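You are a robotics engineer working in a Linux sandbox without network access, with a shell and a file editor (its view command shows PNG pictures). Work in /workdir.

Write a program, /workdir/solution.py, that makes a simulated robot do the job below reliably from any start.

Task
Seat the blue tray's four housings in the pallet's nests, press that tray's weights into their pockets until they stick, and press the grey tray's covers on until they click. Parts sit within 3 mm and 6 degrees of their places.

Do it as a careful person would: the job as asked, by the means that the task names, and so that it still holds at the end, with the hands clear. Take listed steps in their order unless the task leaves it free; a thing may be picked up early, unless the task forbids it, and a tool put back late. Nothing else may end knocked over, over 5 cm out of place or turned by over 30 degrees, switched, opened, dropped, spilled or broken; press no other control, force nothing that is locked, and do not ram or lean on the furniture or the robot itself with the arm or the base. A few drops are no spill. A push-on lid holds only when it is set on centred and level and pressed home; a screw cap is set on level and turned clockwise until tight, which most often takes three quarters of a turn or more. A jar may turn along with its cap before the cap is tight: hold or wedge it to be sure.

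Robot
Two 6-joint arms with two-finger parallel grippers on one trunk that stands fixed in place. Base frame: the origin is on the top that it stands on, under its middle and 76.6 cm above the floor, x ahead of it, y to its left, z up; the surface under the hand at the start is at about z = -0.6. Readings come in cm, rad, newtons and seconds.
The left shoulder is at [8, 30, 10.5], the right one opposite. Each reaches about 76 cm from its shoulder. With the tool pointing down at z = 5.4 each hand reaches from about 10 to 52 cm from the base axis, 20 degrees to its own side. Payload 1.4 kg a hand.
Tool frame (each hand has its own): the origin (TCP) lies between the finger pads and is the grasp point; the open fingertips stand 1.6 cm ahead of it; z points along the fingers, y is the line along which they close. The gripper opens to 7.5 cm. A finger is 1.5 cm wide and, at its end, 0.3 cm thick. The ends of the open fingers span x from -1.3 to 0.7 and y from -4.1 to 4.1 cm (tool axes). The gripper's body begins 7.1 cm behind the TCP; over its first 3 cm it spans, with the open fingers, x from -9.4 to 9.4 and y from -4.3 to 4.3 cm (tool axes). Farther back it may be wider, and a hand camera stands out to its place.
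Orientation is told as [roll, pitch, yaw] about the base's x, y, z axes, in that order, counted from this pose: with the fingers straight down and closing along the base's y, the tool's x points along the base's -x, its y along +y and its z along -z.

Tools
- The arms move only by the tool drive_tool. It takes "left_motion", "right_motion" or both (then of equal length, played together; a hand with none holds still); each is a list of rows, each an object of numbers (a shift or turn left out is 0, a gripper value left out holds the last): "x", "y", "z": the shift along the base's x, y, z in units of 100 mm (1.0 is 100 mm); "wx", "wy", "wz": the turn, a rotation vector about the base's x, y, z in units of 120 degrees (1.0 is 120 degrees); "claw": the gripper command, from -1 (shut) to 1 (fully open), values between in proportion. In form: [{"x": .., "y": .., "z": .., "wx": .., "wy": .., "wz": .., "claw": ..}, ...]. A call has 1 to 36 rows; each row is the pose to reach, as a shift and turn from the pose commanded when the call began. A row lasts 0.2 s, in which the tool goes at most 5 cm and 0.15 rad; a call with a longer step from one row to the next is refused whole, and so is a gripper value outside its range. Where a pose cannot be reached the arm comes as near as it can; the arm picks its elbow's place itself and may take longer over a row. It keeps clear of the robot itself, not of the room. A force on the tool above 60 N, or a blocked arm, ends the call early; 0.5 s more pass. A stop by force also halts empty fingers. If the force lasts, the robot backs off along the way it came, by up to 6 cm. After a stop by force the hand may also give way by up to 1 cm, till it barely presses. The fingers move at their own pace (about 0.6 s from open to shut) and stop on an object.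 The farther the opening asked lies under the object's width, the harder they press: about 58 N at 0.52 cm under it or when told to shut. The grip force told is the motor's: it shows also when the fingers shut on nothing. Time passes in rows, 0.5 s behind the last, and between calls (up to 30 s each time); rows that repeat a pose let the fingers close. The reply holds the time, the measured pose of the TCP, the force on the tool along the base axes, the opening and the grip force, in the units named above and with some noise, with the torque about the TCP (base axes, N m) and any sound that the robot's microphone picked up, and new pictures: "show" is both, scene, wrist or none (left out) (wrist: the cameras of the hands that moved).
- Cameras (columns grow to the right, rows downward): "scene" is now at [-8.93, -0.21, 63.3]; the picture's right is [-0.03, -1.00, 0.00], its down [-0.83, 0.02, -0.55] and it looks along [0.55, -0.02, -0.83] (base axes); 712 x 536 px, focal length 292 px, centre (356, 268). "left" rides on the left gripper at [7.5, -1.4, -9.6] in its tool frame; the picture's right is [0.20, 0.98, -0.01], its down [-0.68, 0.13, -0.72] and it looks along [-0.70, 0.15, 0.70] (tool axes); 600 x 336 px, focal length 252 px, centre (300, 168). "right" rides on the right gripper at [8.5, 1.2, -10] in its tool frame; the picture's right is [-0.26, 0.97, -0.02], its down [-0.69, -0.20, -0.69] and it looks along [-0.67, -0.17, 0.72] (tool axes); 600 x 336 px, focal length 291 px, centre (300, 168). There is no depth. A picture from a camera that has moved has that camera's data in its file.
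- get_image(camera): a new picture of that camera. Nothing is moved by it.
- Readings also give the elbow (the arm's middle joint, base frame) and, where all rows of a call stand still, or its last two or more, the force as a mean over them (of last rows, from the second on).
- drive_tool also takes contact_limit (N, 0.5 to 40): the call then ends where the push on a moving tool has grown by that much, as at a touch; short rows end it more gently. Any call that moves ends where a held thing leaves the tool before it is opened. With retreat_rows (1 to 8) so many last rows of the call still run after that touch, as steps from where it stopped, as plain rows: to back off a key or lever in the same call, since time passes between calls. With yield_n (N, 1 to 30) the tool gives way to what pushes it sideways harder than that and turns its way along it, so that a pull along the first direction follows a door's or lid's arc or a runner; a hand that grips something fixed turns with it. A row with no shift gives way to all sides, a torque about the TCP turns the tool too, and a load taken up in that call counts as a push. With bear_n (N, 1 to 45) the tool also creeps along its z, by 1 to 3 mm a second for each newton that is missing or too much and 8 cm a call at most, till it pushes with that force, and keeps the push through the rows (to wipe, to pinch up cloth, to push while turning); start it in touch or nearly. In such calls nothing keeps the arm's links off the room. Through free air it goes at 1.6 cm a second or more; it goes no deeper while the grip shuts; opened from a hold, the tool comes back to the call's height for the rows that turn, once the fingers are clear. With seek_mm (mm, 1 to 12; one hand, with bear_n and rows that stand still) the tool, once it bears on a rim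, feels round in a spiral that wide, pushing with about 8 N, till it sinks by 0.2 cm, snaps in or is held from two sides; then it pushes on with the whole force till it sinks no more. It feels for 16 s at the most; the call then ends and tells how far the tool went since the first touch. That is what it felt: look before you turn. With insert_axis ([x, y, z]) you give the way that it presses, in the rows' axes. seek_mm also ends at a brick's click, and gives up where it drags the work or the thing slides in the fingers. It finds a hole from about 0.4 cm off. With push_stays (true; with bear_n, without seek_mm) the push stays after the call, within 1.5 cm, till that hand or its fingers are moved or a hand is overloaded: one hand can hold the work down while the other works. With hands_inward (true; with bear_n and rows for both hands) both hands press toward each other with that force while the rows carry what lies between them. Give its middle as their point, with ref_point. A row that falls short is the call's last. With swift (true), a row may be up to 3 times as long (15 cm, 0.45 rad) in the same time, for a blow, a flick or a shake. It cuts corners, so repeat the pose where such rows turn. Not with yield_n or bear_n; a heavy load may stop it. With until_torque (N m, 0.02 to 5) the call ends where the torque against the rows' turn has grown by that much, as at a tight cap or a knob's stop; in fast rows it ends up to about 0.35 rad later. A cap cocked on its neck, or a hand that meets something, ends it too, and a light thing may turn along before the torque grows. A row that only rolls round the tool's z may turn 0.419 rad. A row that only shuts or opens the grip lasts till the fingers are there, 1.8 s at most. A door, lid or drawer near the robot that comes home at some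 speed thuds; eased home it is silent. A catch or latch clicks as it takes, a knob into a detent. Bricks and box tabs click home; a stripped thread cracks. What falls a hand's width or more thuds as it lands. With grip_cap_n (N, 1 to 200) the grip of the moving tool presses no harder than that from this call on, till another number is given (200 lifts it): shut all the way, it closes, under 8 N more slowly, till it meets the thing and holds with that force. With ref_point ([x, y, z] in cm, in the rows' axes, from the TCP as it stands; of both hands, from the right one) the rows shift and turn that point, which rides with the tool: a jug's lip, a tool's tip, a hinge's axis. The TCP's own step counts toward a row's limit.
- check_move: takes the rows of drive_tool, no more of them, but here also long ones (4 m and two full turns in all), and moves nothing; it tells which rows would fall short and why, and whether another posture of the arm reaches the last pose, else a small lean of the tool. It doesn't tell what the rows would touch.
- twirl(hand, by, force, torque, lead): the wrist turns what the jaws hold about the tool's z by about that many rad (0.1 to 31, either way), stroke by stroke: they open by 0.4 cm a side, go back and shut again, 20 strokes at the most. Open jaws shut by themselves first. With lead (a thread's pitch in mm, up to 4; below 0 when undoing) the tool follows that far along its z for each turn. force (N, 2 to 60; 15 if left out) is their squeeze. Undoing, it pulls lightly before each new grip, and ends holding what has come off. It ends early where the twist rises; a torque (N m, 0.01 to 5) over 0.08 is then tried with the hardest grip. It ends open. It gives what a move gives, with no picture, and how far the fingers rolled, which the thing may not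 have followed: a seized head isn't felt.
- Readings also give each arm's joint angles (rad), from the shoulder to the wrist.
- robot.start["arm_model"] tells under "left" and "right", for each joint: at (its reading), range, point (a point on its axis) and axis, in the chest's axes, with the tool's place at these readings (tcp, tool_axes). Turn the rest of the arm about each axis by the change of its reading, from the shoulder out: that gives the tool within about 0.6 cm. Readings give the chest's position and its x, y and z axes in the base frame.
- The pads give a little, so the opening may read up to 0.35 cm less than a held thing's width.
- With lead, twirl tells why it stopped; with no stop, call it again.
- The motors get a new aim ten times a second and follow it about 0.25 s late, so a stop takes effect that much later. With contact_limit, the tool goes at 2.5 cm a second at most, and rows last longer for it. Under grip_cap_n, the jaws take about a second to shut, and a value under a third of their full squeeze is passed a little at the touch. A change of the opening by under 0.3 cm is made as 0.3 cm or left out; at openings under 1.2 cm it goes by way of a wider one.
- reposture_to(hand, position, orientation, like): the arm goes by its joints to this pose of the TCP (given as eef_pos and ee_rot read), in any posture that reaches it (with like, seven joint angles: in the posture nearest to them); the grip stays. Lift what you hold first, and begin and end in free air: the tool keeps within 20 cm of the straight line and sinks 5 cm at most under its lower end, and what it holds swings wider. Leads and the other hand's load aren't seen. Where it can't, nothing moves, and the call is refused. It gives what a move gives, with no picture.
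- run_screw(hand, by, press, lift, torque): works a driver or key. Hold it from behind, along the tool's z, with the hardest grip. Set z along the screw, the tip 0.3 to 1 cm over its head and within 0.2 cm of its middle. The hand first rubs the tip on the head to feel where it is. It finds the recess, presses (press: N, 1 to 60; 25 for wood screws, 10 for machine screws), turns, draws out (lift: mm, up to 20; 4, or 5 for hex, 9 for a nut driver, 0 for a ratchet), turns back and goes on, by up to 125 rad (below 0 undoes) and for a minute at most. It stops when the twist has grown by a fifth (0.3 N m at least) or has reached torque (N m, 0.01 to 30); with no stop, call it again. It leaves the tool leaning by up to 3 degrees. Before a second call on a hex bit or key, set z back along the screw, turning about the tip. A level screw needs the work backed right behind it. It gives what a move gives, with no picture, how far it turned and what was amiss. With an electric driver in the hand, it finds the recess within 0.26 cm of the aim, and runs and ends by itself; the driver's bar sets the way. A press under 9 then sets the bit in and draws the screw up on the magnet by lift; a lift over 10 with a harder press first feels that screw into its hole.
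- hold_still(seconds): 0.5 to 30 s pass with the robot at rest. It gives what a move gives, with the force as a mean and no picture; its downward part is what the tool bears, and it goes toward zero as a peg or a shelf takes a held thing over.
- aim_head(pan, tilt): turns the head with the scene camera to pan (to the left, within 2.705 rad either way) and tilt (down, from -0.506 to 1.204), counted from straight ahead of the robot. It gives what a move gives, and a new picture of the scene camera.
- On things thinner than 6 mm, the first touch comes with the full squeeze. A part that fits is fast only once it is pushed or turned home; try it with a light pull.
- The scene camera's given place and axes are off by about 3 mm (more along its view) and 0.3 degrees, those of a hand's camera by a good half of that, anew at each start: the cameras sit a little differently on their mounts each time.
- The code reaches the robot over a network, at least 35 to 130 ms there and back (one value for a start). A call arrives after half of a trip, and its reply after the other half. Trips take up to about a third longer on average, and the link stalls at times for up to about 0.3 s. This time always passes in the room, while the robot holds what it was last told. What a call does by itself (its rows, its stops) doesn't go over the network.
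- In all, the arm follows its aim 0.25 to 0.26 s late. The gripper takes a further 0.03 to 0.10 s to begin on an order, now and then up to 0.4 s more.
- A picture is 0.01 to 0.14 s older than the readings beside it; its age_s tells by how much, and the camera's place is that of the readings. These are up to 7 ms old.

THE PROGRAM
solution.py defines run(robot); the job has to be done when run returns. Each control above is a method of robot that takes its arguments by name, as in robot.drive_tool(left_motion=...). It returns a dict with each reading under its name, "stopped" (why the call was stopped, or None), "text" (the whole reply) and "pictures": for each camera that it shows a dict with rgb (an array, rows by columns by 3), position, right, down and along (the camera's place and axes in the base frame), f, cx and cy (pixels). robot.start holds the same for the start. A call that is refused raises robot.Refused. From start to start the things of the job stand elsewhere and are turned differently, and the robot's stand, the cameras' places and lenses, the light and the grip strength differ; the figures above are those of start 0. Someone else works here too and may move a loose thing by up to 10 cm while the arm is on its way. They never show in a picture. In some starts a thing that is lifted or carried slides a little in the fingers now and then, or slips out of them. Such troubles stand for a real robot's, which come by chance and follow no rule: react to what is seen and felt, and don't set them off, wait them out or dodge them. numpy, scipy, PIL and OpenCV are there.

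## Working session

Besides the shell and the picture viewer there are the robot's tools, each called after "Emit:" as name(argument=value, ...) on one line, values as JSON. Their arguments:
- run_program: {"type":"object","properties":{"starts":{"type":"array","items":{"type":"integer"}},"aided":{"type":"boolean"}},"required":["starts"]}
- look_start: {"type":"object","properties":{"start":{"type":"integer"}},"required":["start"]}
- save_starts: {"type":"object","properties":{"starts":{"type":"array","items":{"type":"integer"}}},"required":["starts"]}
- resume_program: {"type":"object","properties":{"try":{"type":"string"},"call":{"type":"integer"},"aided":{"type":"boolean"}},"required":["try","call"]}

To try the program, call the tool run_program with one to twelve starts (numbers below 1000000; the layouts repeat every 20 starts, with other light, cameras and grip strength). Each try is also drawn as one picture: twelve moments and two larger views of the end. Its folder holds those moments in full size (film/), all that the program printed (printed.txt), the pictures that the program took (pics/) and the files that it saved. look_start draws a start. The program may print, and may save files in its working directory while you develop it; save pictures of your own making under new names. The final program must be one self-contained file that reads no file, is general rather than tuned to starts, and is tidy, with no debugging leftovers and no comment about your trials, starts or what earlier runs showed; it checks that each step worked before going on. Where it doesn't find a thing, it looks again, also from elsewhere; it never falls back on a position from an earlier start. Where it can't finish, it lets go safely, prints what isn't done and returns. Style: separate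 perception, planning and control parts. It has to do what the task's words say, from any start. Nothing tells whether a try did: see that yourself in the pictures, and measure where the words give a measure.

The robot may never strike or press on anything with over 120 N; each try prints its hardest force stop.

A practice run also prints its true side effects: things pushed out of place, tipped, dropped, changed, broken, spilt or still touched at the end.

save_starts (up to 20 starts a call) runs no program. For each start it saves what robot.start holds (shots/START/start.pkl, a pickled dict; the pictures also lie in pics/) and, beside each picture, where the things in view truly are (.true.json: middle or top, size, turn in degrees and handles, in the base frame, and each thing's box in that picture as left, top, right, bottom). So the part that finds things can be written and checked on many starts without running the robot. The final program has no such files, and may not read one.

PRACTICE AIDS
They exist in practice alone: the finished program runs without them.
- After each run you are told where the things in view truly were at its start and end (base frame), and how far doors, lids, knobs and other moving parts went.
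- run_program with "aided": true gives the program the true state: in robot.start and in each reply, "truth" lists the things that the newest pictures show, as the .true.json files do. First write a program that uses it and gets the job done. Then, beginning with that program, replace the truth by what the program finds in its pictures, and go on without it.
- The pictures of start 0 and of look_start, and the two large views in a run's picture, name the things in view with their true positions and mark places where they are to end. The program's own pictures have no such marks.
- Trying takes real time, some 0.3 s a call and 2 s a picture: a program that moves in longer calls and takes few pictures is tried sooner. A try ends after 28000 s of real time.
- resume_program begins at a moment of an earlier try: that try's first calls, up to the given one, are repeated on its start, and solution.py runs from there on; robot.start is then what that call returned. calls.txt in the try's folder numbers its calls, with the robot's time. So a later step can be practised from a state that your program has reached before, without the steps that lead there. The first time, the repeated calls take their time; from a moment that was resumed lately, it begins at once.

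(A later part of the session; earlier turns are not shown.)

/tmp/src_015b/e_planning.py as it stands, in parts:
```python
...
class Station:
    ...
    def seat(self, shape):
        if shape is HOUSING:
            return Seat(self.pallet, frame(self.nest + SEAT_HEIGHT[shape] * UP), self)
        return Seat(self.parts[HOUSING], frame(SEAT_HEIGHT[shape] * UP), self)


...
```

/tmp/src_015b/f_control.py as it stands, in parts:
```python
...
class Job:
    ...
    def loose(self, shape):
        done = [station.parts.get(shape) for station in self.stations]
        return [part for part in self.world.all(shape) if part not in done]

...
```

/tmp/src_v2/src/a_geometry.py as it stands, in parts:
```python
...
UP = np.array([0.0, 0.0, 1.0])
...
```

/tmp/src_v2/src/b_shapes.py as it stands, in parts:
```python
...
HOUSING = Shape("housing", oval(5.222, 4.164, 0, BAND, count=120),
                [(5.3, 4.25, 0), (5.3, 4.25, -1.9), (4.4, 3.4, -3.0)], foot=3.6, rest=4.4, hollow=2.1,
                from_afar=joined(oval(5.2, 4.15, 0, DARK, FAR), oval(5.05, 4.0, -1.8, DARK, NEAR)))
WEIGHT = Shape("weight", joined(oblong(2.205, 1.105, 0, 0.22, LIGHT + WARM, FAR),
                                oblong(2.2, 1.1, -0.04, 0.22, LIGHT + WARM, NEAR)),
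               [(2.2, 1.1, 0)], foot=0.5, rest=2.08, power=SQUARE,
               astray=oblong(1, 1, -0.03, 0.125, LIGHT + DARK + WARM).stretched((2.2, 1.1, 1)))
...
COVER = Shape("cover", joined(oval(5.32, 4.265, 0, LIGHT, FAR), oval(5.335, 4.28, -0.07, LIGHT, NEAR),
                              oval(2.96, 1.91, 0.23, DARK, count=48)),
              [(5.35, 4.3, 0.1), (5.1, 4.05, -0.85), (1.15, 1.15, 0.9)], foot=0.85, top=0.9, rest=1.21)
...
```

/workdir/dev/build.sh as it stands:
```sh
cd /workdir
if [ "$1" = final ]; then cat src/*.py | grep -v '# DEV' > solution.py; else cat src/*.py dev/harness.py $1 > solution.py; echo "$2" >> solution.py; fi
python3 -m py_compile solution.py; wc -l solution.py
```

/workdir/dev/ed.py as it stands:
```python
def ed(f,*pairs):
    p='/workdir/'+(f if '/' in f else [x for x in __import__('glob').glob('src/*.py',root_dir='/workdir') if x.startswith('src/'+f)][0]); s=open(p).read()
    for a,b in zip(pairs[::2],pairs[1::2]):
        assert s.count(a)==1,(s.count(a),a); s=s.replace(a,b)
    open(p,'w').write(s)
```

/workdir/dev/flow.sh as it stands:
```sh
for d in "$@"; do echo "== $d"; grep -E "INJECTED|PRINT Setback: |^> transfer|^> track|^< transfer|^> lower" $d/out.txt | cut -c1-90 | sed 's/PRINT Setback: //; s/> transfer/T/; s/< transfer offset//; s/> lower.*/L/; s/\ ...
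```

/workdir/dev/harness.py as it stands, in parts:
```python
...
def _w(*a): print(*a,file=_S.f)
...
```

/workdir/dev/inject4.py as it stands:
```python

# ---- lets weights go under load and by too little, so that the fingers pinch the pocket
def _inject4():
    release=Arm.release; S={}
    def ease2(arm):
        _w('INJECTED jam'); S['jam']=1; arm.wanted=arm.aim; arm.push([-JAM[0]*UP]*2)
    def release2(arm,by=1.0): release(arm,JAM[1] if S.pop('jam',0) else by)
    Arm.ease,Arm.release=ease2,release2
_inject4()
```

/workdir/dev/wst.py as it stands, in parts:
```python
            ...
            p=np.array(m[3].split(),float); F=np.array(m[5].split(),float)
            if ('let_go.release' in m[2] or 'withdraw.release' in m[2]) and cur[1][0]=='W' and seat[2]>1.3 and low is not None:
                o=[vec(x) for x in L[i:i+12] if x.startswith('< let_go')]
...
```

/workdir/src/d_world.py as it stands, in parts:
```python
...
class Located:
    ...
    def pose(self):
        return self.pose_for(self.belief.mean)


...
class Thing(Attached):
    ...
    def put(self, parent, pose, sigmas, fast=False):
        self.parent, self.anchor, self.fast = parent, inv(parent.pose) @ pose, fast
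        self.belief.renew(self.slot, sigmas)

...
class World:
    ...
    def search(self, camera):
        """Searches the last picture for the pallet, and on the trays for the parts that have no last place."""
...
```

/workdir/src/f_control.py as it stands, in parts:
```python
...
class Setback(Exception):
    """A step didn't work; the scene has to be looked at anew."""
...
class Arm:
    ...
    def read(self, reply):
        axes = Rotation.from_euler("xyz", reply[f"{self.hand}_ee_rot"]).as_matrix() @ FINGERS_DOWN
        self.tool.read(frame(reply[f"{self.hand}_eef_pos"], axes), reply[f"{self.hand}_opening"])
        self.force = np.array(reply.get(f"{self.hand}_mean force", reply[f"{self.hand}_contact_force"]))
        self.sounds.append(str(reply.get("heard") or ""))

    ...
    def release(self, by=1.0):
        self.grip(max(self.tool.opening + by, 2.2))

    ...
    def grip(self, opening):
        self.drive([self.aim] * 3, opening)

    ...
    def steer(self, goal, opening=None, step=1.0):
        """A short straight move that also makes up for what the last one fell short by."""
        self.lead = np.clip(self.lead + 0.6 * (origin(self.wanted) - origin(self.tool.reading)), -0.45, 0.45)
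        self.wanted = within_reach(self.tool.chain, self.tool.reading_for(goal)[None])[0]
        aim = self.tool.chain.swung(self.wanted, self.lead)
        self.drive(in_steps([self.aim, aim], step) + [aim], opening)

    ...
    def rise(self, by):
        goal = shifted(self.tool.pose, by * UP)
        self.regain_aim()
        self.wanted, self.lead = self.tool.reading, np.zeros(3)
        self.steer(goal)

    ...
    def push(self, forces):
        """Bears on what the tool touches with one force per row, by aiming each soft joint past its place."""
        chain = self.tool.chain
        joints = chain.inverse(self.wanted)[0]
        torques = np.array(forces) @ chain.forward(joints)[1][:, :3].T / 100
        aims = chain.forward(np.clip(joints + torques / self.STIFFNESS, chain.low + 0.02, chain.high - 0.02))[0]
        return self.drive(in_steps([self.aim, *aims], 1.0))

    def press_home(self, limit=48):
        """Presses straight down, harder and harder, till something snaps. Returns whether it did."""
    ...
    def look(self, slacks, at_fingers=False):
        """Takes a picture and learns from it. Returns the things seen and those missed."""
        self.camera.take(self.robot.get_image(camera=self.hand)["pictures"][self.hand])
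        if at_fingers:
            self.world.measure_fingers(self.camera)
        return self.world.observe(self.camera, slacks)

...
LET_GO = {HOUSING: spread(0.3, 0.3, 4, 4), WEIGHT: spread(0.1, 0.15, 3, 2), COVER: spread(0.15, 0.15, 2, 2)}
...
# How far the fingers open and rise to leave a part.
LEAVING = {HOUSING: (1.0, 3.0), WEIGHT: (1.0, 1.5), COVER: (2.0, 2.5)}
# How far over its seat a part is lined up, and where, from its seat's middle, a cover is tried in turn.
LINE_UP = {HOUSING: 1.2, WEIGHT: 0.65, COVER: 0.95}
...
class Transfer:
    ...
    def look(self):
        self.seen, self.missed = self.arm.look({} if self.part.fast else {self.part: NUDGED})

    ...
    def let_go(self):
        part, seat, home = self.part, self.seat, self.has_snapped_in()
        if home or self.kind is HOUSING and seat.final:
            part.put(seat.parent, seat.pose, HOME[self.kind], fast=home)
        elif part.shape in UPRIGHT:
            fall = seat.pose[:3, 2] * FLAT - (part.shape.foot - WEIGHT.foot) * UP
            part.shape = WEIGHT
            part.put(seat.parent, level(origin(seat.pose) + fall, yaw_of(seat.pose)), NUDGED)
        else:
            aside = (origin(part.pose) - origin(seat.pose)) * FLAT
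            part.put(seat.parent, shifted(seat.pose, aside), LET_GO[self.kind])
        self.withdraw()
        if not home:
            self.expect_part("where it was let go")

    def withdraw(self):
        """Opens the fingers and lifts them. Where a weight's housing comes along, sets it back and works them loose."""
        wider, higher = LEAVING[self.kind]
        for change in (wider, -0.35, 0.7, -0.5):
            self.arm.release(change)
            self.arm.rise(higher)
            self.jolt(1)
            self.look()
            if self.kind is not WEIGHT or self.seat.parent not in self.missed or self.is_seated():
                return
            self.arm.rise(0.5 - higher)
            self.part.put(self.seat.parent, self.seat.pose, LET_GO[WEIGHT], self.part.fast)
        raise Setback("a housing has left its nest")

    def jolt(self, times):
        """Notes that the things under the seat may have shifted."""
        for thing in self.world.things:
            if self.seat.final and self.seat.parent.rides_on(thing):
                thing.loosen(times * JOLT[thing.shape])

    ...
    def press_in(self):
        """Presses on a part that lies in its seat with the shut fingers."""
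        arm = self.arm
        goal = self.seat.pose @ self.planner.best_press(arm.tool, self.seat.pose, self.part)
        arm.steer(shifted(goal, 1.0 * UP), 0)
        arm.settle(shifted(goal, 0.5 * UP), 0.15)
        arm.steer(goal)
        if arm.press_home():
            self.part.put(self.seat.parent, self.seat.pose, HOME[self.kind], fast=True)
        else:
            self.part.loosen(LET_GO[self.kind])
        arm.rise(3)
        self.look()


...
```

Emit:
run_program(starts=[650017,3319,24,65], aided=true)

```text
start 650017: the program ran to its end; ended at 559 s after 436 calls; force stops 0; side effects: none; picture: runs/040_start650017/film.png
truly, at the start (base frame, cm): nest pallet middle [32.7, 1.1, 0.4], turned -89.0 degrees; speaker housing middle [24.6, 21.3, 1.7], turned 28.0 degrees; speaker housing middle [25.0, 31.4, 1.7], turned -162.0 degrees; speaker housing middle [39.3, 21.3, 1.7], turned 116.0 degrees; speaker housing middle [37.2, 33.3, 1.7], turned -163.0 degrees; ballast weight middle [48.0, 19.2, 1.0], turned -4.0 degrees; housing cover middle [36.8, -17.7, 0.4], turned -92.0 degrees; ballast weight middle [47.5, 24.6, 1.0], turned 7.0 degrees; housing cover middle [38.3, -28.8, 0.4], turned -168.0 degrees; ballast weight middle [47.4, 29.5, 1.0], turned 13.0 degrees; housing cover middle [22.0, -16.4, 0.5], turned 177.0 degrees; ballast weight middle [48.0, 34.3, 1.0], turned -166.0 degrees; housing cover middle [23.8, -30.3, 0.4], turned -8.0 degrees; housing tray middle [34.8, 26.8, 0.1], turned 90.0 degrees; work board middle [40.5, 36.9, -0.7], turned -89.0 degrees; cover tray middle [30.8, -24.1, -0.4], turned -82.0 degrees
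truly, at the end (base frame, cm): nest pallet middle [32.7, 1.1, 0.4], turned -89.0 degrees; speaker housing middle [39.1, -3.9, 2.2], turned 1.0 degrees; speaker housing middle [26.3, 6.2, 2.1], turned -178.0 degrees; speaker housing middle [26.6, -4.2, 2.1], turned -179.0 degrees; speaker housing middle [38.7, 6.4, 2.1], turned -179.0 degrees; ballast weight middle [39.1, -3.9, 2.2], turned 4.0 degrees; housing cover middle [38.5, 6.4, 4.3], turned -178.0 degrees; housing cover middle [38.9, -3.9, 4.3], turned -179.0 degrees; housing cover middle [26.1, 6.2, 4.3], turned -177.0 degrees; ballast weight middle [38.7, 6.4, 2.2], turned 179.0 degrees; housing cover middle [26.8, -4.2, 4.3], turned 1.0 degrees; steel weight middle [26.4, -53.9, 0.7], turned -63.0 degrees; steel weight middle [26.5, -50.5, 0.4], turned 2.0 degrees; steel weight middle [27.7, -48.0, 1.1], turned 31.0 degrees; steel weight middle [26.5, -47.1, 0.7], turned 44.0 degrees; steel weight middle [30.3, -50.8, 1.1], turned -166.0 degrees
All housings are seated, with their weights stuck and their covers clicked on.
real 848 cpu 66

start 3319: the program ran to its end; ended at 565 s after 401 calls; force stops 0; side effects: none; picture: runs/040_start3319/film.png
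truly, at the start (base frame, cm): nest pallet middle [31.4, -10.0, 0.7], turned -88.0 degrees; speaker housing middle [30.2, 11.4, 2.0], turned 152.0 degrees; speaker housing middle [29.7, 22.2, 2.0], turned 42.0 degrees; speaker housing middle [41.9, 11.0, 2.0], turned 49.0 degrees; speaker housing middle [42.5, 21.9, 2.0], turned 26.0 degrees; ballast weight middle [51.4, 6.5, 1.3], turned 154.0 degrees; housing cover middle [35.3, -29.3, 0.7], turned 53.0 degrees; ballast weight middle [51.8, 12.5, 1.3], turned 170.0 degrees; housing cover middle [37.5, -41.1, 0.7], turned 25.0 degrees; ballast weight middle [52.1, 17.0, 1.3], turned -15.0 degrees; housing cover middle [23.7, -28.7, 0.7], turned 95.0 degrees; ballast weight middle [52.8, 22.0, 1.3], turned 168.0 degrees; housing cover middle [23.9, -40.0, 0.7], turned -17.0 degrees; mobile phone middle [43.3, 32.2, 0.3], turned -94.0 degrees; work board middle [45.2, 25.6, -0.4], turned -95.0 degrees; cover tray middle [29.8, -34.7, -0.1], turned -94.0 degrees
truly, at the end (base frame, cm): nest pallet middle [31.4, -10.0, 0.7], turned -88.0 degrees; speaker housing middle [37.8, -15.0, 2.4], turned -179.0 degrees; speaker housing middle [25.1, -5.0, 2.4], turned 1.0 degrees; speaker housing middle [25.4, -15.4, 2.4], turned 2.0 degrees; speaker housing middle [37.5, -4.7, 2.4], turned 2.0 degrees; housing cover middle [37.7, -4.7, 4.6], turned 2.0 degrees; ballast weight middle [37.8, -15.0, 2.5], turned -179.0 degrees; housing cover middle [38.0, -15.0, 4.6], turned 1.0 degrees; ballast weight middle [25.1, -5.0, 2.5], turned 0.0 degrees; housing cover middle [24.9, -5.0, 4.6], turned -180.0 degrees; housing cover middle [25.6, -15.4, 4.6], turned 2.0 degrees; steel weight middle [22.6, -56.5, 1.0], turned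 38.0 degrees; steel weight middle [23.7, -57.5, 1.3], turned 26.0 degrees; steel weight middle [22.3, -59.8, 0.7], turned -4.0 degrees; steel weight middle [27.5, -57.5, 1.4], turned 34.0 degrees; steel weight middle [26.9, -59.7, 2.0], turned -66.0 degrees
All housings are seated, with their weights stuck and their covers clicked on.
real 827 cpu 76

start 24: the program ran to its end; ended at 583 s after 442 calls; force stops 0; side effects: none; picture: runs/040_start24/film.png
truly, at the start (base frame, cm): nest pallet middle [30.8, -7.8, 0.4], turned -91.0 degrees; speaker housing middle [26.4, 12.7, 1.7], turned 82.0 degrees; speaker housing middle [26.7, 24.4, 1.7], turned -24.0 degrees; speaker housing middle [38.6, 13.1, 1.7], turned 99.0 degrees; speaker housing middle [38.6, 24.7, 1.7], turned -165.0 degrees; ballast weight middle [48.2, 12.0, 1.0], turned 19.0 degrees; housing cover middle [38.1, -25.3, 0.4], turned -4.0 degrees; ballast weight middle [48.9, 16.7, 1.0], turned 3.0 degrees; housing cover middle [37.0, -37.0, 0.4], turned -175.0 degrees; ballast weight middle [48.0, 21.8, 1.0], turned 3.0 degrees; housing cover middle [24.3, -26.5, 0.4], turned 176.0 degrees; ballast weight middle [48.2, 27.7, 1.0], turned -7.0 degrees; housing cover middle [23.1, -37.0, 0.4], turned 171.0 degrees; work board middle [39.7, 29.9, -0.7], turned -90.0 degrees; mobile phone middle [37.2, 36.3, 0.0], turned -89.0 degrees; housing tray middle [35.3, 19.0, 0.1], turned 92.0 degrees
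truly, at the end (base frame, cm): nest pallet middle [30.8, -7.8, 0.4], turned -91.0 degrees; speaker housing middle [36.8, -13.2, 2.2], turned -1.0 degrees; speaker housing middle [24.6, -2.4, 2.2], turned -1.0 degrees; speaker housing middle [24.4, -12.8, 2.2], turned 179.0 degrees; speaker housing middle [37.0, -2.7, 2.2], turned 178.0 degrees; ballast weight middle [36.8, -13.2, 2.2], turned 0.0 degrees; housing cover middle [37.2, -2.8, 4.3], turned -1.0 degrees; housing cover middle [36.6, -13.2, 4.3], turned 180.0 degrees; ballast weight middle [24.4, -12.8, 2.2], turned 179.0 degrees; housing cover middle [24.4, -2.4, 4.3], turned 180.0 degrees; ballast weight middle [24.6, -2.4, 2.2], turned -1.0 degrees; housing cover middle [24.2, -12.8, 4.3], turned 179.0 degrees; steel weight middle [23.9, -53.8, 0.7], turned 43.0 degrees; steel weight middle [25.1, -54.7, 1.1], turned 30.0 degrees; steel weight middle [23.8, -57.1, 0.5], turned 1.0 degrees; steel weight middle [28.5, -56.6, 1.8], turned -61.0 degrees
truly, parts that move: kitchen scale tare button slides from 0 (shut) to 2 (open) mm: -0 at the start, -0 to -0 on the way, -0 at the end
All housings are seated, with their weights stuck and their covers clicked on.
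real 852 cpu 65

start 65: the program ran to its end; ended at 1067 s after 515 calls; force stops 0; side effects: none; picture: runs/040_start65/film.png
truly, at the start (base frame, cm): nest pallet middle [34.6, 1.7, 1.0], turned -86.0 degrees; speaker housing middle [29.9, 22.9, 2.3], turned -4.0 degrees; speaker housing middle [31.5, 34.1, 2.3], turned 125.0 degrees; speaker housing middle [43.8, 24.1, 2.3], turned -7.0 degrees; speaker housing middle [42.4, 36.0, 2.3], turned 9.0 degrees; ballast weight middle [52.9, 20.9, 1.6], turned 23.0 degrees; housing cover middle [42.1, -17.2, 1.0], turned 34.0 degrees; ballast weight middle [53.0, 26.3, 1.6], turned -2.0 degrees; housing cover middle [41.5, -27.9, 1.0], turned -170.0 degrees; ballast weight middle [52.7, 30.7, 1.6], turned 12.0 degrees; housing cover middle [29.7, -16.4, 1.0], turned -45.0 degrees; ballast weight middle [52.7, 36.5, 1.6], turned -174.0 degrees; housing cover middle [27.7, -26.8, 1.0], turned 146.0 degrees; housing tray middle [40.0, 28.5, 0.7], turned 90.0 degrees; cover tray middle [34.2, -22.4, 0.2], turned -91.0 degrees; work board middle [44.6, 38.7, -0.1], turned -91.0 degrees
truly, at the end (base frame, cm): nest pallet middle [34.6, 1.7, 1.0], turned -86.0 degrees; speaker housing middle [28.7, -3.9, 2.7], turned 4.0 degrees; speaker housing middle [28.1, 6.5, 2.7], turned -176.0 degrees; speaker housing middle [9.0, 66.7, 1.5], turned 85.0 degrees; speaker housing middle [40.4, 7.3, 2.7], turned 4.0 degrees; housing cover middle [28.3, 6.5, 4.9], turned 5.0 degrees; ballast weight middle [9.0, 66.8, 1.7], turned 86.0 degrees; housing cover middle [41.5, -27.9, 1.0], turned -170.0 degrees; housing cover middle [40.2, 7.3, 4.9], turned -175.0 degrees; housing cover middle [28.5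, -3.9, 4.9], turned -177.0 degrees; steel weight middle [27.4, -51.5, 1.3], turned -65.0 degrees; steel weight middle [27.6, -48.1, 1.0], turned 0.0 degrees; steel weight middle [28.9, -45.7, 1.7], turned 30.0 degrees; steel weight middle [27.8, -44.7, 1.3], turned 42.0 degrees; steel weight middle [29.1, -56.3, 1.0], turned 13.0 degrees; steel weight middle [30.8, -56.4, 2.2], turned 84.0 degrees
truly, parts that move: kitchen scale tare button slides from 0 (shut) to 2 (open) mm: -0 at the start, -0 to -0 on the way, -0 at the end
Not done: 1 housing(s), 1 weight(s), 1 cover(s)
real 1610 cpu 308
```

```bash
cd /workdir; for d in runs/040_start*; do echo == $d $(grep -c INJECTED $d/out.txt); grep -B4 -A8 "withdraw.rise.steer" $d/out.txt | awk '/^> let_go/{n=0;b=""} {b=b"\n"$0} /withdraw.release/{n++} /^< let_go|PRINT/{if(n>1)print b; n=0}' | sed -E 's/ +/ /g; s/ t[0-9]+ / /; s/\[ /[/g; s/ \]/]/g' | cut -c1-150; grep "PRINT Setback:" $d/out.txt; done
```

```text
== runs/040_start24 3
PRINT Setback: a housing isn't where it was seen.
== runs/040_start3319 4
PRINT Setback: a weight slipped out of the fingers.
== runs/040_start65 4
PRINT Setback: a weight isn't where it was seen.
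== runs/040_start650017 5
```

```bash
cd /workdir; grep -B22 "PRINT Setback: a weight isn't" runs/040_start65/out.txt | sed -E 's/ +/ /g; s/ t[0-9]+ / /; s/\[ /[/g; s/ \]/]/g' | cut -c1-250; python3 dev/wst.py 40 40 | tail -n +9
```

```text
 #201 release2.release.grip l3 [40.59 -3.27 4.56] e [-0.01 -0.05 0.02] F [-3 3 1] o 2.66
 #202 withdraw.rise.steer l3 [40.69 -3.35 6.18] e [0.1 -0.11 0.12] F [-5 6 -3] o 2.66
 #203 LOOK H2:93/0.53/7 H5:73/0.99/0 W9:54/0.61/3 P0:39/0.90/0 C12:51/0.96/1
 H2 err [0.17 -0.39 -1.55] yaw 0.3 tilt 0.4/0 W9 err [0.09 -0.36 -1.58] yaw 1.3 tilt 0.5/0
< let_go offset [0.09 0.12 0.3 1.04] [-0.08 0.03 0.12]
 #204 place.press_in.steer l2 [40.41 -3.03 5.49] e [-0.27 0.21 -0.36] F [5 -3 0] o 2.63
 #205 press_in.settle.steer l2 [40.6 -3.22 5.23] e [-0.09 0.04 -0.17] F [6 -5 0] o 2.63
 #206 place.press_in.steer l2 [40.63 -3.25 4.84] e [-0.07 0.01 -0.07] F [6 -5 -1] o 2.63
 #207 press_in.press_home.push l5 [40.37 -3.05 3.81] e [-0.26 0.2 -1.03] F [-4 3 25] o 2.63
 #208 press_in.press_home.push l3 [40.31 -2.99 3.38] e [-0.32 0.26 -1.46] F [3 -3 39] o 2.63
 #209 press_in.press_home.push l3 [40.28 -3.01 3.22] e [-0.35 0.24 -1.62] F [-4 5 42] o 2.63
 #210 press_in.press_home.push l3 [40.2 -3. 3.14] e [-0.43 0.25 -1.7] F [6 -4 52] o 2.63
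 #211 press_in.press_home.push l6 [40.64 -3.35 4.84] e [0.01 -0.1 0.] F [-3 4 -2] o 2.63
 #212 press_in.rise.steer l4 [40.65 -3.37 7.94] e [0.01 -0.07 0.1] F [-5 4 -3] o 2.63
 #213 LOOK H2:79/0.29/1 H5:96/0.94/1 W9:60/0.47/2 P0:46/0.80/1 C12:52/0.96/0 H2:79/0.47/1 H5:96/0.92/0 W9:59/0.53/5 P0:44/0.80/1 C12:53/0.96/1 W9~:60/0.52/1
 H2 err [0.17 -0.39 -3.34] yaw -0.7 tilt 0.4/1 W9 err [0.09 -0.36 -3.38] yaw 0.3 tilt 0.5/1
< transfer offset [0.09 0.12 0.3 1.04] [-0.08 0.03 0.12]
 #214 use.park.travel l27 [18.8 52.79 14.6] e [0.06 0.23 -0.12] F [2 3 1] o 2.63
> transfer right W9 [41.27 -3.59 3.06]
 #215 g.pick.travel r22 [41.2 -3.48 8.3] e [0.03 0.12 0.04] F [-4 -2 -1] o 3.13
 #216 LOOK H2:100/0.44/12 C12:128/0.98/0 H5:72/0.94/0 W9:60/0.05/0 C13:57/1.00/0 H2:100/0.59/1 C12:128/0.98/0 H5:72/0.84/4 W9:60/0.17/7 C13:57/1.00/1 W9~:60/0.18/5
 H2 err [0.77 -10.89 0.04] yaw -0.7 tilt 0.4/0 W9 err [12.48 0.34 0.11] yaw 3.3 tilt 0.5/0
PRINT Setback: a weight isn't where it was seen.Traceback (most recent call last):
  File "/workdir/dev/wst.py", line 22, in <module>
    for q in (5,25,50,75,95,100): print(q,np.percentile(R,q,axis=0))
                                          ~~~~~~~~~~~~~^^^^^^^^^^^^
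    return _quantile_unchecked(
        a, q, axis, out, overwrite_input, method, keepdims, weights)
    return _ureduce(a,
                    func=_quantile_ureduce_func,
    ...<5 lines>...
                    overwrite_input=overwrite_input,
                    method=method)
    r = func(a, **kwargs)
    result = _quantile(arr,
                       quantiles=q,
    ...<2 lines>...
                       out=out,
                       weights=wgt)
    slices_having_nans = np.isnan(arr[-1, ...])
                                  ~~~^^^^^^^^^
IndexError: index -1 is out of bounds for axis 0 with size 0
```

```bash
cd /workdir; python3 - <<'E'
import glob,re,numpy as np
S=[];O=[]
for d in sorted(glob.glob('runs/0[234]*/out.txt')):
    L=open(d).read().split('\n')
    for i,l in enumerate(L):
        if 'place.press_in.steer' in l and 'press_home' in L[i+1]: O.append(float(re.search(r' o (\S+)',l)[1]))
        if re.match(r'> let_go \w+ W',l) and float(l.split('[')[1].split(']')[0].split()[2])>1.3:
            k=[j for j in range(i,min(i+7,len(L))) if 'LOOK' in L[j]]
            if not k: continue
            m=re.search(r'(H\d) err',L[k[0]+1])
            if m:
                s=re.findall(m[1]+r':\d+/([\d.]+)/(\d+)',L[k[0]])
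                if s: S.append((max(float(x[0]) for x in s),min(int(x[1]) for x in s),d[5:-8],L[k[0]].split()[0]))
print(len(S),sorted(S)[:12],[s for s in S if s[1]>25]); print(len(O),sorted(O)[-5:])
E
python3 - <<'E'
exec(open('/workdir/dev/ed.py').read())
s=open('/workdir/src/f_control.py').read()
old=s[s.index('    def withdraw(self):'):s.index('    def jolt(self')]
ed('f',old,'''    def withdraw(self, wider):
        self.arm.release(wider)
        self.arm.rise(RISE_BY[self.kind])
        self.jolt(1)
        self.look()

    def shed_housing(self):
        """Where a weight's housing has come up with the fingers, sets it back and works them loose."""
        for wider in (0.4, -0.7, 0.7):
            if self.kind is WEIGHT and self.seat.parent in self.missed:
                self.arm.rise(0.5 - RISE_BY[WEIGHT])
                self.part.put(self.seat.parent, self.seat.pose, LET_GO[WEIGHT], self.part.fast)
                self.withdraw(wider)

''','''        self.withdraw()
''','''        self.withdraw(OPEN_BY[self.kind])
        self.shed_housing()
''','''LEAVING = {HOUSING: (1.0, 3.0), WEIGHT: (1.0, 1.5), COVER: (2.0, 2.5)}
''','''OPEN_BY = {HOUSING: 1.0, WEIGHT: 1.0, COVER: 2.0}
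RISE_BY = {HOUSING: 3.0, WEIGHT: 1.5, COVER: 2.5}
''','''        arm.steer(goal)
        if arm.press_home():''','''        arm.steer(goal)
        if arm.tool.opening > 1:
            self.withdraw(OPEN_BY[self.kind])
            raise Setback("the fingers caught on something as they shut")
        if arm.press_home():''')
E
sed -i "s/'withdraw.release' in m\[2\]/'release.grip' in m[2]/" dev/wst.py; sh dev/build.sh dev/inject4.py "JAM=(2,0.55)"; cat dev/resume.py | head -30
```

```text
300 [(0.3, 12, '036_start3319', '#479'), (0.34, 7, '036_start3319', '#345'), (0.37, 8, '036_start3319', '#264'), (0.38, 1, '036_start3319', '#437'), (0.42, 1, '036_start3319', '#390'), (0.47, 5, '040_start650017', '#182'), (0.52, 6, '021_start24', '#273'), (0.53, 4, '038_start25', '#143'), (0.53, 7, '040_start65', '#203'), (0.55, 1, '036_start3319', '#181'), (0.56, 2, '033_start650017', '#184'), (0.58, 2, '021_start27', '#297')] []
226 [0.0, 0.0, 0.0, 0.0, 2.63]
1980 solution.py

# ---- resumes with the housings seated and one weight lost
def _resumed(self):
    W,P=self.world,self.planner; sc=W.cameras['scene']; sc.take(self.robot.start['pictures']['scene'])
    for a in self.arms.values(): a.read(_S.now); a.aim=a.wanted=a.tool.reading; a.park(NEAR_BERTH)
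    sc.take(self.robot.get_image(camera='scene')['pictures']['scene'])
    def add(sh,parent,pose,sig,fast=True):
        t=next(t for t in W.missing if t.kind is sh); t.put(parent,pose,sig,fast); del W.missing[t]; W.things.append(t)
    T=next(x for x in _S.truth if x['name']=='nest pallet'); add(PALLET,W.table,level(W.ground(np.array(T['centre']))+2.55*UP,T['yaw']*DEG+np.pi/2),spread(.5,.05,.05,3),False)
    for s in P.open_seats(HOUSING): add(HOUSING,s.parent,s.pose,HOME[HOUSING])
    for s in sorted(P.open_seats(WEIGHT),key=lambda s:-apart(s.pose,frame(EMPTY)))[:DONE]: add(WEIGHT,s.parent,s.pose,HOME[WEIGHT])
    lost=next(t for t in W.missing if t.kind is WEIGHT); lost.strayed=True; W.missing[lost]=np.array(LAST,float)
    W.observe(sc,{}); W.search(sc); W.measure_leaflet(sc); P.leaflet=W.leaflet.pose
    P.cleared=[np.array([x,y,0.8]) for x,y in SPOTS]
    for h in('right','left'): self.calibrate(h)
    self.take_stock(); self.assemble()
    for a in self.arms.values(): self.stand_down(a)
    self.report()
Job.run=_resumed; _run=run
def run(robot):
    _S.now=dict(robot.start)
    class R:
        start=_pk.load(open(START,'rb')); Refused=robot.Refused
        def __getattr__(s,n): return getattr(robot,n)
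    _run(R())
```

```bash
cd /workdir; python3 - <<'E'
exec(open('/workdir/dev/ed.py').read())
ed('f','(0.4, -0.7, 0.7)','(-0.3, 0.7, -0.4)')
E
cat > dev/inject4.py <<'E'

# ---- lets weights go under load and then pinches the pocket
def _inject4():
    release=Arm.release; S={}; count=itertools.count()
    ease=Arm.ease
    def ease2(arm):
        if arm.tool.pose[2,3]<3.3 or next(count)>3: return ease(arm)
        _w('INJECTED jam'); S['jam']=1
    def release2(arm,by=1.0):
        release(arm,by)
        if S.pop('jam',0):
            arm.wanted=arm.aim; arm.push([-3*UP]*2); arm.grip(2.5)
    Arm.ease,Arm.release=ease2,release2
_inject4()
E
sh dev/build.sh dev/inject4.py
```

```text
1985 solution.py
```

Emit:
run_program(starts=[650017,24,65], aided=true)

```text
start 650017: the program ran to its end; ended at 515 s after 383 calls; force stops 0; side effects: none; picture: runs/041_start650017/film.png
truly, at the start (base frame, cm): nest pallet middle [32.7, 1.1, 0.4], turned -89.0 degrees; speaker housing middle [24.6, 21.3, 1.7], turned 28.0 degrees; speaker housing middle [25.0, 31.4, 1.7], turned -162.0 degrees; speaker housing middle [39.3, 21.3, 1.7], turned 116.0 degrees; speaker housing middle [37.2, 33.3, 1.7], turned -163.0 degrees; ballast weight middle [48.0, 19.2, 1.0], turned -4.0 degrees; housing cover middle [36.8, -17.7, 0.4], turned -92.0 degrees; ballast weight middle [47.5, 24.6, 1.0], turned 7.0 degrees; housing cover middle [38.3, -28.8, 0.4], turned -168.0 degrees; ballast weight middle [47.4, 29.5, 1.0], turned 13.0 degrees; housing cover middle [22.0, -16.4, 0.5], turned 177.0 degrees; ballast weight middle [48.0, 34.3, 1.0], turned -166.0 degrees; housing cover middle [23.8, -30.3, 0.4], turned -8.0 degrees; housing tray middle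 [34.8, 26.8, 0.1], turned 90.0 degrees; work board middle [40.5, 36.9, -0.7], turned -89.0 degrees; cover tray middle [30.8, -24.1, -0.4], turned -82.0 degrees
truly, at the end (base frame, cm): nest pallet middle [31.2, 1.9, 0.4], turned -89.0 degrees; speaker housing middle [25.1, -3.5, 2.1], turned 1.0 degrees; speaker housing middle [24.8, 6.9, 2.1], turned -179.0 degrees; speaker housing middle [37.5, -3.3, 2.1], turned -179.0 degrees; speaker housing middle [37.3, 7.2, 2.1], turned -179.0 degrees; ballast weight middle [37.5, -3.3, 2.2], turned 1.0 degrees; housing cover middle [37.1, 7.2, 4.3], turned -176.0 degrees; housing cover middle [37.3, -3.3, 4.3], turned -178.0 degrees; housing cover middle [24.6, 6.9, 4.3], turned -178.0 degrees; ballast weight middle [37.3, 7.2, 2.2], turned -176.0 degrees; housing cover middle [25.3, -3.5, 4.3], turned 1.0 degrees; steel weight middle [26.4, -53.9, 0.7], turned -63.0 degrees; steel weight middle [26.5, -50.5, 0.4], turned 2.0 degrees; steel weight middle [26.5, -47.1, 0.7], turned 44.0 degrees; steel weight middle [27.7, -48.0, 1.1], turned 31.0 degrees; steel weight middle [30.3, -50.8, 1.1], turned -166.0 degrees
All housings are seated, with their weights stuck and their covers clicked on.
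real 884 cpu 65

start 24: the program ran to its end; ended at 513 s after 387 calls; force stops 0; side effects: none; picture: runs/041_start24/film.png
truly, at the start (base frame, cm): nest pallet middle [30.8, -7.8, 0.4], turned -91.0 degrees; speaker housing middle [26.4, 12.7, 1.7], turned 82.0 degrees; speaker housing middle [26.7, 24.4, 1.7], turned -24.0 degrees; speaker housing middle [38.6, 13.1, 1.7], turned 99.0 degrees; speaker housing middle [38.6, 24.7, 1.7], turned -165.0 degrees; ballast weight middle [48.2, 12.0, 1.0], turned 19.0 degrees; housing cover middle [38.1, -25.3, 0.4], turned -4.0 degrees; ballast weight middle [48.9, 16.7, 1.0], turned 3.0 degrees; housing cover middle [37.0, -37.0, 0.4], turned -175.0 degrees; ballast weight middle [48.0, 21.8, 1.0], turned 3.0 degrees; housing cover middle [24.3, -26.5, 0.4], turned 176.0 degrees; ballast weight middle [48.2, 27.7, 1.0], turned -7.0 degrees; housing cover middle [23.1, -37.0, 0.4], turned 171.0 degrees; work board middle [39.7, 29.9, -0.7], turned -90.0 degrees; mobile phone middle [37.2, 36.3, 0.0], turned -89.0 degrees; housing tray middle [35.3, 19.0, 0.1], turned 92.0 degrees
truly, at the end (base frame, cm): nest pallet middle [30.8, -7.8, 0.4], turned -91.0 degrees; speaker housing middle [36.8, -13.2, 2.2], turned -2.0 degrees; speaker housing middle [24.7, -2.5, 2.2], turned -2.0 degrees; speaker housing middle [24.5, -12.8, 2.2], turned 179.0 degrees; speaker housing middle [37.0, -2.7, 2.2], turned 178.0 degrees; ballast weight middle [36.8, -13.2, 2.2], turned 0.0 degrees; housing cover middle [37.2, -2.8, 4.3], turned -1.0 degrees; housing cover middle [36.6, -13.2, 4.3], turned 180.0 degrees; ballast weight middle [24.5, -12.8, 2.2], turned 179.0 degrees; housing cover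 middle [24.5, -2.4, 4.3], turned 176.0 degrees; ballast weight middle [24.7, -2.5, 2.2], turned -5.0 degrees; housing cover middle [24.3, -12.8, 4.3], turned 180.0 degrees; steel weight middle [23.9, -53.8, 0.7], turned 43.0 degrees; steel weight middle [25.1, -54.7, 1.1], turned 30.0 degrees; steel weight middle [23.8, -57.1, 0.5], turned 1.0 degrees; steel weight middle [28.5, -56.6, 1.8], turned -61.0 degrees
truly, parts that move: kitchen scale tare button slides from 0 (shut) to 2 (open) mm: -0 at the start, -0 to -0 on the way, -0 at the end
All housings are seated, with their weights stuck and their covers clicked on.
real 846 cpu 60

start 65: the program ran to its end; ended at 497 s after 378 calls; force stops 0; side effects: none; picture: runs/041_start65/film.png
truly, at the start (base frame, cm): nest pallet middle [34.6, 1.7, 1.0], turned -86.0 degrees; speaker housing middle [29.9, 22.9, 2.3], turned -4.0 degrees; speaker housing middle [31.5, 34.1, 2.3], turned 125.0 degrees; speaker housing middle [43.8, 24.1, 2.3], turned -7.0 degrees; speaker housing middle [42.4, 36.0, 2.3], turned 9.0 degrees; ballast weight middle [52.9, 20.9, 1.6], turned 23.0 degrees; housing cover middle [42.1, -17.2, 1.0], turned 34.0 degrees; ballast weight middle [53.0, 26.3, 1.6], turned -2.0 degrees; housing cover middle [41.5, -27.9, 1.0], turned -170.0 degrees; ballast weight middle [52.7, 30.7, 1.6], turned 12.0 degrees; housing cover middle [29.7, -16.4, 1.0], turned -45.0 degrees; ballast weight middle [52.7, 36.5, 1.6], turned -174.0 degrees; housing cover middle [27.7, -26.8, 1.0], turned 146.0 degrees; housing tray middle [40.0, 28.5, 0.7], turned 90.0 degrees; cover tray middle [34.2, -22.4, 0.2], turned -91.0 degrees; work board middle [44.6, 38.7, -0.1],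 turned -91.0 degrees
truly, at the end (base frame, cm): nest pallet middle [34.6, 1.7, 1.0], turned -86.0 degrees; speaker housing middle [28.7, -3.9, 2.7], turned 4.0 degrees; speaker housing middle [28.0, 6.5, 2.7], turned -177.0 degrees; speaker housing middle [41.2, -3.1, 2.7], turned 4.0 degrees; speaker housing middle [40.4, 7.4, 2.7], turned 3.0 degrees; housing cover middle [28.2, 6.5, 4.9], turned 4.0 degrees; ballast weight middle [41.2, -3.1, 2.8], turned 4.0 degrees; housing cover middle [41.4, -3.1, 4.9], turned 5.0 degrees; housing cover middle [40.2, 7.4, 4.9], turned -176.0 degrees; ballast weight middle [40.4, 7.4, 2.8], turned -178.0 degrees; housing cover middle [28.5, -4.0, 4.9], turned -176.0 degrees; steel weight middle [27.4, -51.5, 1.3], turned -65.0 degrees; steel weight middle [27.6, -48.1, 1.0], turned 0.0 degrees; steel weight middle [29.1, -56.3, 1.0], turned 13.0 degrees; steel weight middle [28.9, -45.7, 1.7], turned 30.0 degrees; steel weight middle [30.8, -56.4, 2.2], turned 84.0 degrees
All housings are seated, with their weights stuck and their covers clicked on.
real 857 cpu 59
```

```bash
cd /workdir; for d in runs/041_start*; do echo == $d; awk '/INJECTED/{f=1; printf "\n"} f&&/ err /{match($0,/H[0-9] err \[[^]]*\]/); printf "%s ", substr($0,RSTART,RLENGTH)} f&&/withdraw.rise/{printf "o%s ",$NF} /^< transfer|PRINT Setback:/{if(f) printf "%s", substr($0,1,50); f=0}' $d/out.txt | sed -E 's/ +/ /g'; echo; done
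```

```text
== runs/041_start24

o2.48 H4 err [-0.02 0.04 -0.07] H4 err [ 0.02 0.05 -0.07] < transfer offset [0.07 0. 0.05 0.25] [-0.07 -0.
o2.5 H3 err [-0.1 0.15 -0.07] H3 err [-0.09 0.13 -0.07] < transfer offset [ 0.03 -0. 0.03 0.59] [-0.03
o2.5 H5 err [-0.01 0.15 -0.07] H5 err [-0.03 0.14 -0.07] < transfer offset [ 0.03 -0. 0.03 0.36] [ 0. 
o2.5 H2 err [ 0.1 0.05 -0.08] H2 err [ 0.05 0.04 -0.08] < transfer offset [ 0.04 -0. 0.02 0.01] [-0.03
== runs/041_start65

o2.66 H3 err [ 0.09 -0.5 -0.98] o2.63 H3 err [ 0.19 -0.59 -1.18] o3.31 H3 err [ 0.09 -0.47 0.03] H3 err [ 0.1 -0.45 0.03] < transfer offset [ 0.02 -0. 0.02 0.14] [ 0.02
o2.48 H4 err [ 0.13 -0.41 0.01] H4 err [ 0.12 -0.41 0.01] < transfer offset [ 0.02 -0. 0.04 0.71] [ 0.01
o2.66 H2 err [ 0.04 -0.48 -1.46] o2.63 H2 err [ 0.04 -0.48 -1.86] o3.31 H2 err [ 0.19 -0.53 0.04] H2 err [ 0.19 -0.53 0.04] < transfer offset [ 0.04 -0. 0.04 0.51] [ 0.04
o2.48 H5 err [ 0.17 -0.47 0.01] H5 err [ 0.26 -0.48 0.01] < transfer offset [ 0.02 -0. 0.02 0.26] [ 0.01
== runs/041_start650017

o2.48 H5 err [ 0.15 -0.24 0.05] H5 err [ 0.15 -0.23 0.05] < transfer offset [ 0.05 -0. 0.02 1.03] [ 0.05
o2.66 H4 err [-0.15 -0.04 -1.18] o2.63 H4 err [-0.45 0.07 -1.78] o3.35 H4 err [ 0.07 -0.03 -0.08] H4 err [ 0.19 -0.09 0.11] < transfer offset [ 0.06 -0. 0.01 0.62] [-0.03
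o2.48 H2 err [ 0.37 -0.22 0.03] H2 err [ 0.34 -0.22 0.03] < transfer offset [ 0.02 -0. 0. 0.04] [-0. 
```

```bash
cd /workdir; sh dev/flow.sh runs/041_start650017 | head -7 | cut -c1-140; grep "^> transfer\|^> lower" runs/041_start650017/out.txt | head -8; sh dev/build.sh final; awk 'length>120' solution.py; grep -n "DEV\|TODO\|print(" solution.py; python3 -m pyflakes solution.py 2>&1 | head; sed -n 1,40p solution.py; sed -n '/^class Job/,$p' solution.py | head -75
```

```text
== runs/041_start650017

T left H3 [2 | the seat for a housing isn't where it was.
T left H3 [3 | L |  [0.04 0.01 0.06 0.62] [0.02 0.04 0.01]
T left H5 [2 | L |  [0.02 0.   0.11 0.06] [-0.01 -0.01  0.  ]
T left H2 [3 | L |  [0.02 0.   0.1  0.69] [-0.02 -0.02  0.  ]
T left H4 [2 | L |  [0.09 0.01 0.29 1.96] [0.01 0.09 0.01]
> transfer left H3 [26.8  -4.39  3.99]
> transfer left H3 [37.81 -3.44  3.96]
> lower left H3 [37.8  -3.42  3.97]
> transfer left H5 [25.28 -3.72  3.97]
> lower left H5 [25.32 -3.75  3.94]
> transfer left H2 [37.55  7.05  3.94]
> lower left H2 [37.56  7.06  3.94]
> transfer left H4 [25.04  6.76  3.94]
1892 solution.py
1755:            print(f"Giving up: {trouble}.")
1805:            print(f"Setback: {trouble}.")
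1858:                print(f"Setback: {trouble}.")
1881:            print(f"Setback: {trouble}.")
1886:            print("Not done:", ", ".join(f"{count} {shape.name}(s)" for shape, count in undone.items() if count))
1888:            print("All housings are seated, with their weights stuck and their covers clicked on.")
python3.13: No module named pyflakes
"""Seats four speaker housings in a pallet and fits their weights and covers.

Lengths are in cm, angles in rad, and poses are 4 x 4 matrices (or stacks of them).
"""
import itertools
from collections import defaultdict
from dataclasses import dataclass

import cv2
import numpy as np
from scipy.linalg import block_diag
from scipy.optimize import linear_sum_assignment
from scipy.spatial.transform import Rotation

# =============================================================================
# Geometry
# =============================================================================

DEG = np.pi / 180
UP = np.array([0.0, 0.0, 1.0])
FLAT = np.array([1.0, 1.0, 0.0])


def norm(vectors):
    return np.linalg.norm(vectors, axis=-1)


def unit(vectors):
    return vectors / np.maximum(norm(vectors), 1e-9)[..., None]


def rot(vector):
    return Rotation.from_rotvec(vector).as_matrix()


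def rotvec(pose):
    return Rotation.from_matrix(pose[..., :3, :3]).as_rotvec()


def orthonormal(matrix):
class Job:
    def __init__(self, robot):
        self.robot = robot
        self.world = World(robot.start)
        self.planner = Planner(self.world)
        self.arms = {hand: Arm(robot, hand, self.world, self.planner) for hand in self.world.tools}
        self.not_found = {}     # the last place of each part that was searched for in vain

    def run(self):
        try:
            self.take_stock()
            self.world.measure_leaflet(self.world.cameras["scene"])
            self.planner.leaflet = self.world.leaflet.pose
            for hand in ("right", "left"):
                self.calibrate(hand)
            self.assemble()
            if self.search_again():
                self.assemble()
            self.check_closed_housings()
        except Setback as trouble:
            print(f"Giving up: {trouble}.")
        for arm in self.arms.values():
            self.stand_down(arm)
        self.report()

    def use(self, hand):
        """Gets the other arm out of a hand's way."""
        for arm in self.arms.values():
            if arm.hand != hand and not arm.parked:
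                arm.park(NEAR_BERTH)
        return self.arms[hand]

    def overview(self, berth):
        """Looks at everything from above, with the arms out of the way. Returns the things missed."""
        for arm in self.arms.values():
            arm.park(berth)
        scene = self.world.cameras["scene"]
        scene.take(self.robot.get_image(camera="scene")["pictures"]["scene"])
        return self.world.observe(scene, {})[1]

    def take_stock(self):
        """Checks everything from above, and searches for what is missing from more and more sides."""
        world = self.world
        closed = [cover.parent for cover in world.all(COVER)]
        doubted = {thing for thing in world.things if not isinstance(thing.parent, Tool)
                   and (not thing.fast or thing.shape is HOUSING and thing not in closed)}
        for berth in (NEAR_BERTH, FAR_BERTH):
            doubted &= self.overview(berth)
            for thing in doubted:
                if berth is FAR_BERTH and thing.parent not in doubted and not self.shows_from_near(thing):
                    world.lose(thing)
            world.search(world.cameras["scene"])
            for thing, last in list(world.missing.items()):
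                if thing.shape in PARTS and last is not None:
                    self.track_down(thing, world.ground(last))
            if not world.missing and not doubted:
                return
        for place in self.planner.places_to_search():
            if world.missing:
                world.search(self.inspect(place)[0])
        if world.pallet in world.missing:
            raise Setback("the pallet is nowhere to be seen")

    def inspect(self, place, turn=0):
        """Looks at a place with the nearer hand. Returns its camera and the things seen."""
        arm = self.use("left" if place[1] > 0 else "right")
        self.put_down(arm)
        try:
            arm.face(place, 26, turn)
        except Setback as trouble:
            print(f"Setback: {trouble}.")
        return arm.camera, arm.look({})[0]

    def shows_from_near(self, thing):
        return any(thing in self.inspect(origin(thing.pose), turn)[1] for turn in (0, 40))
```

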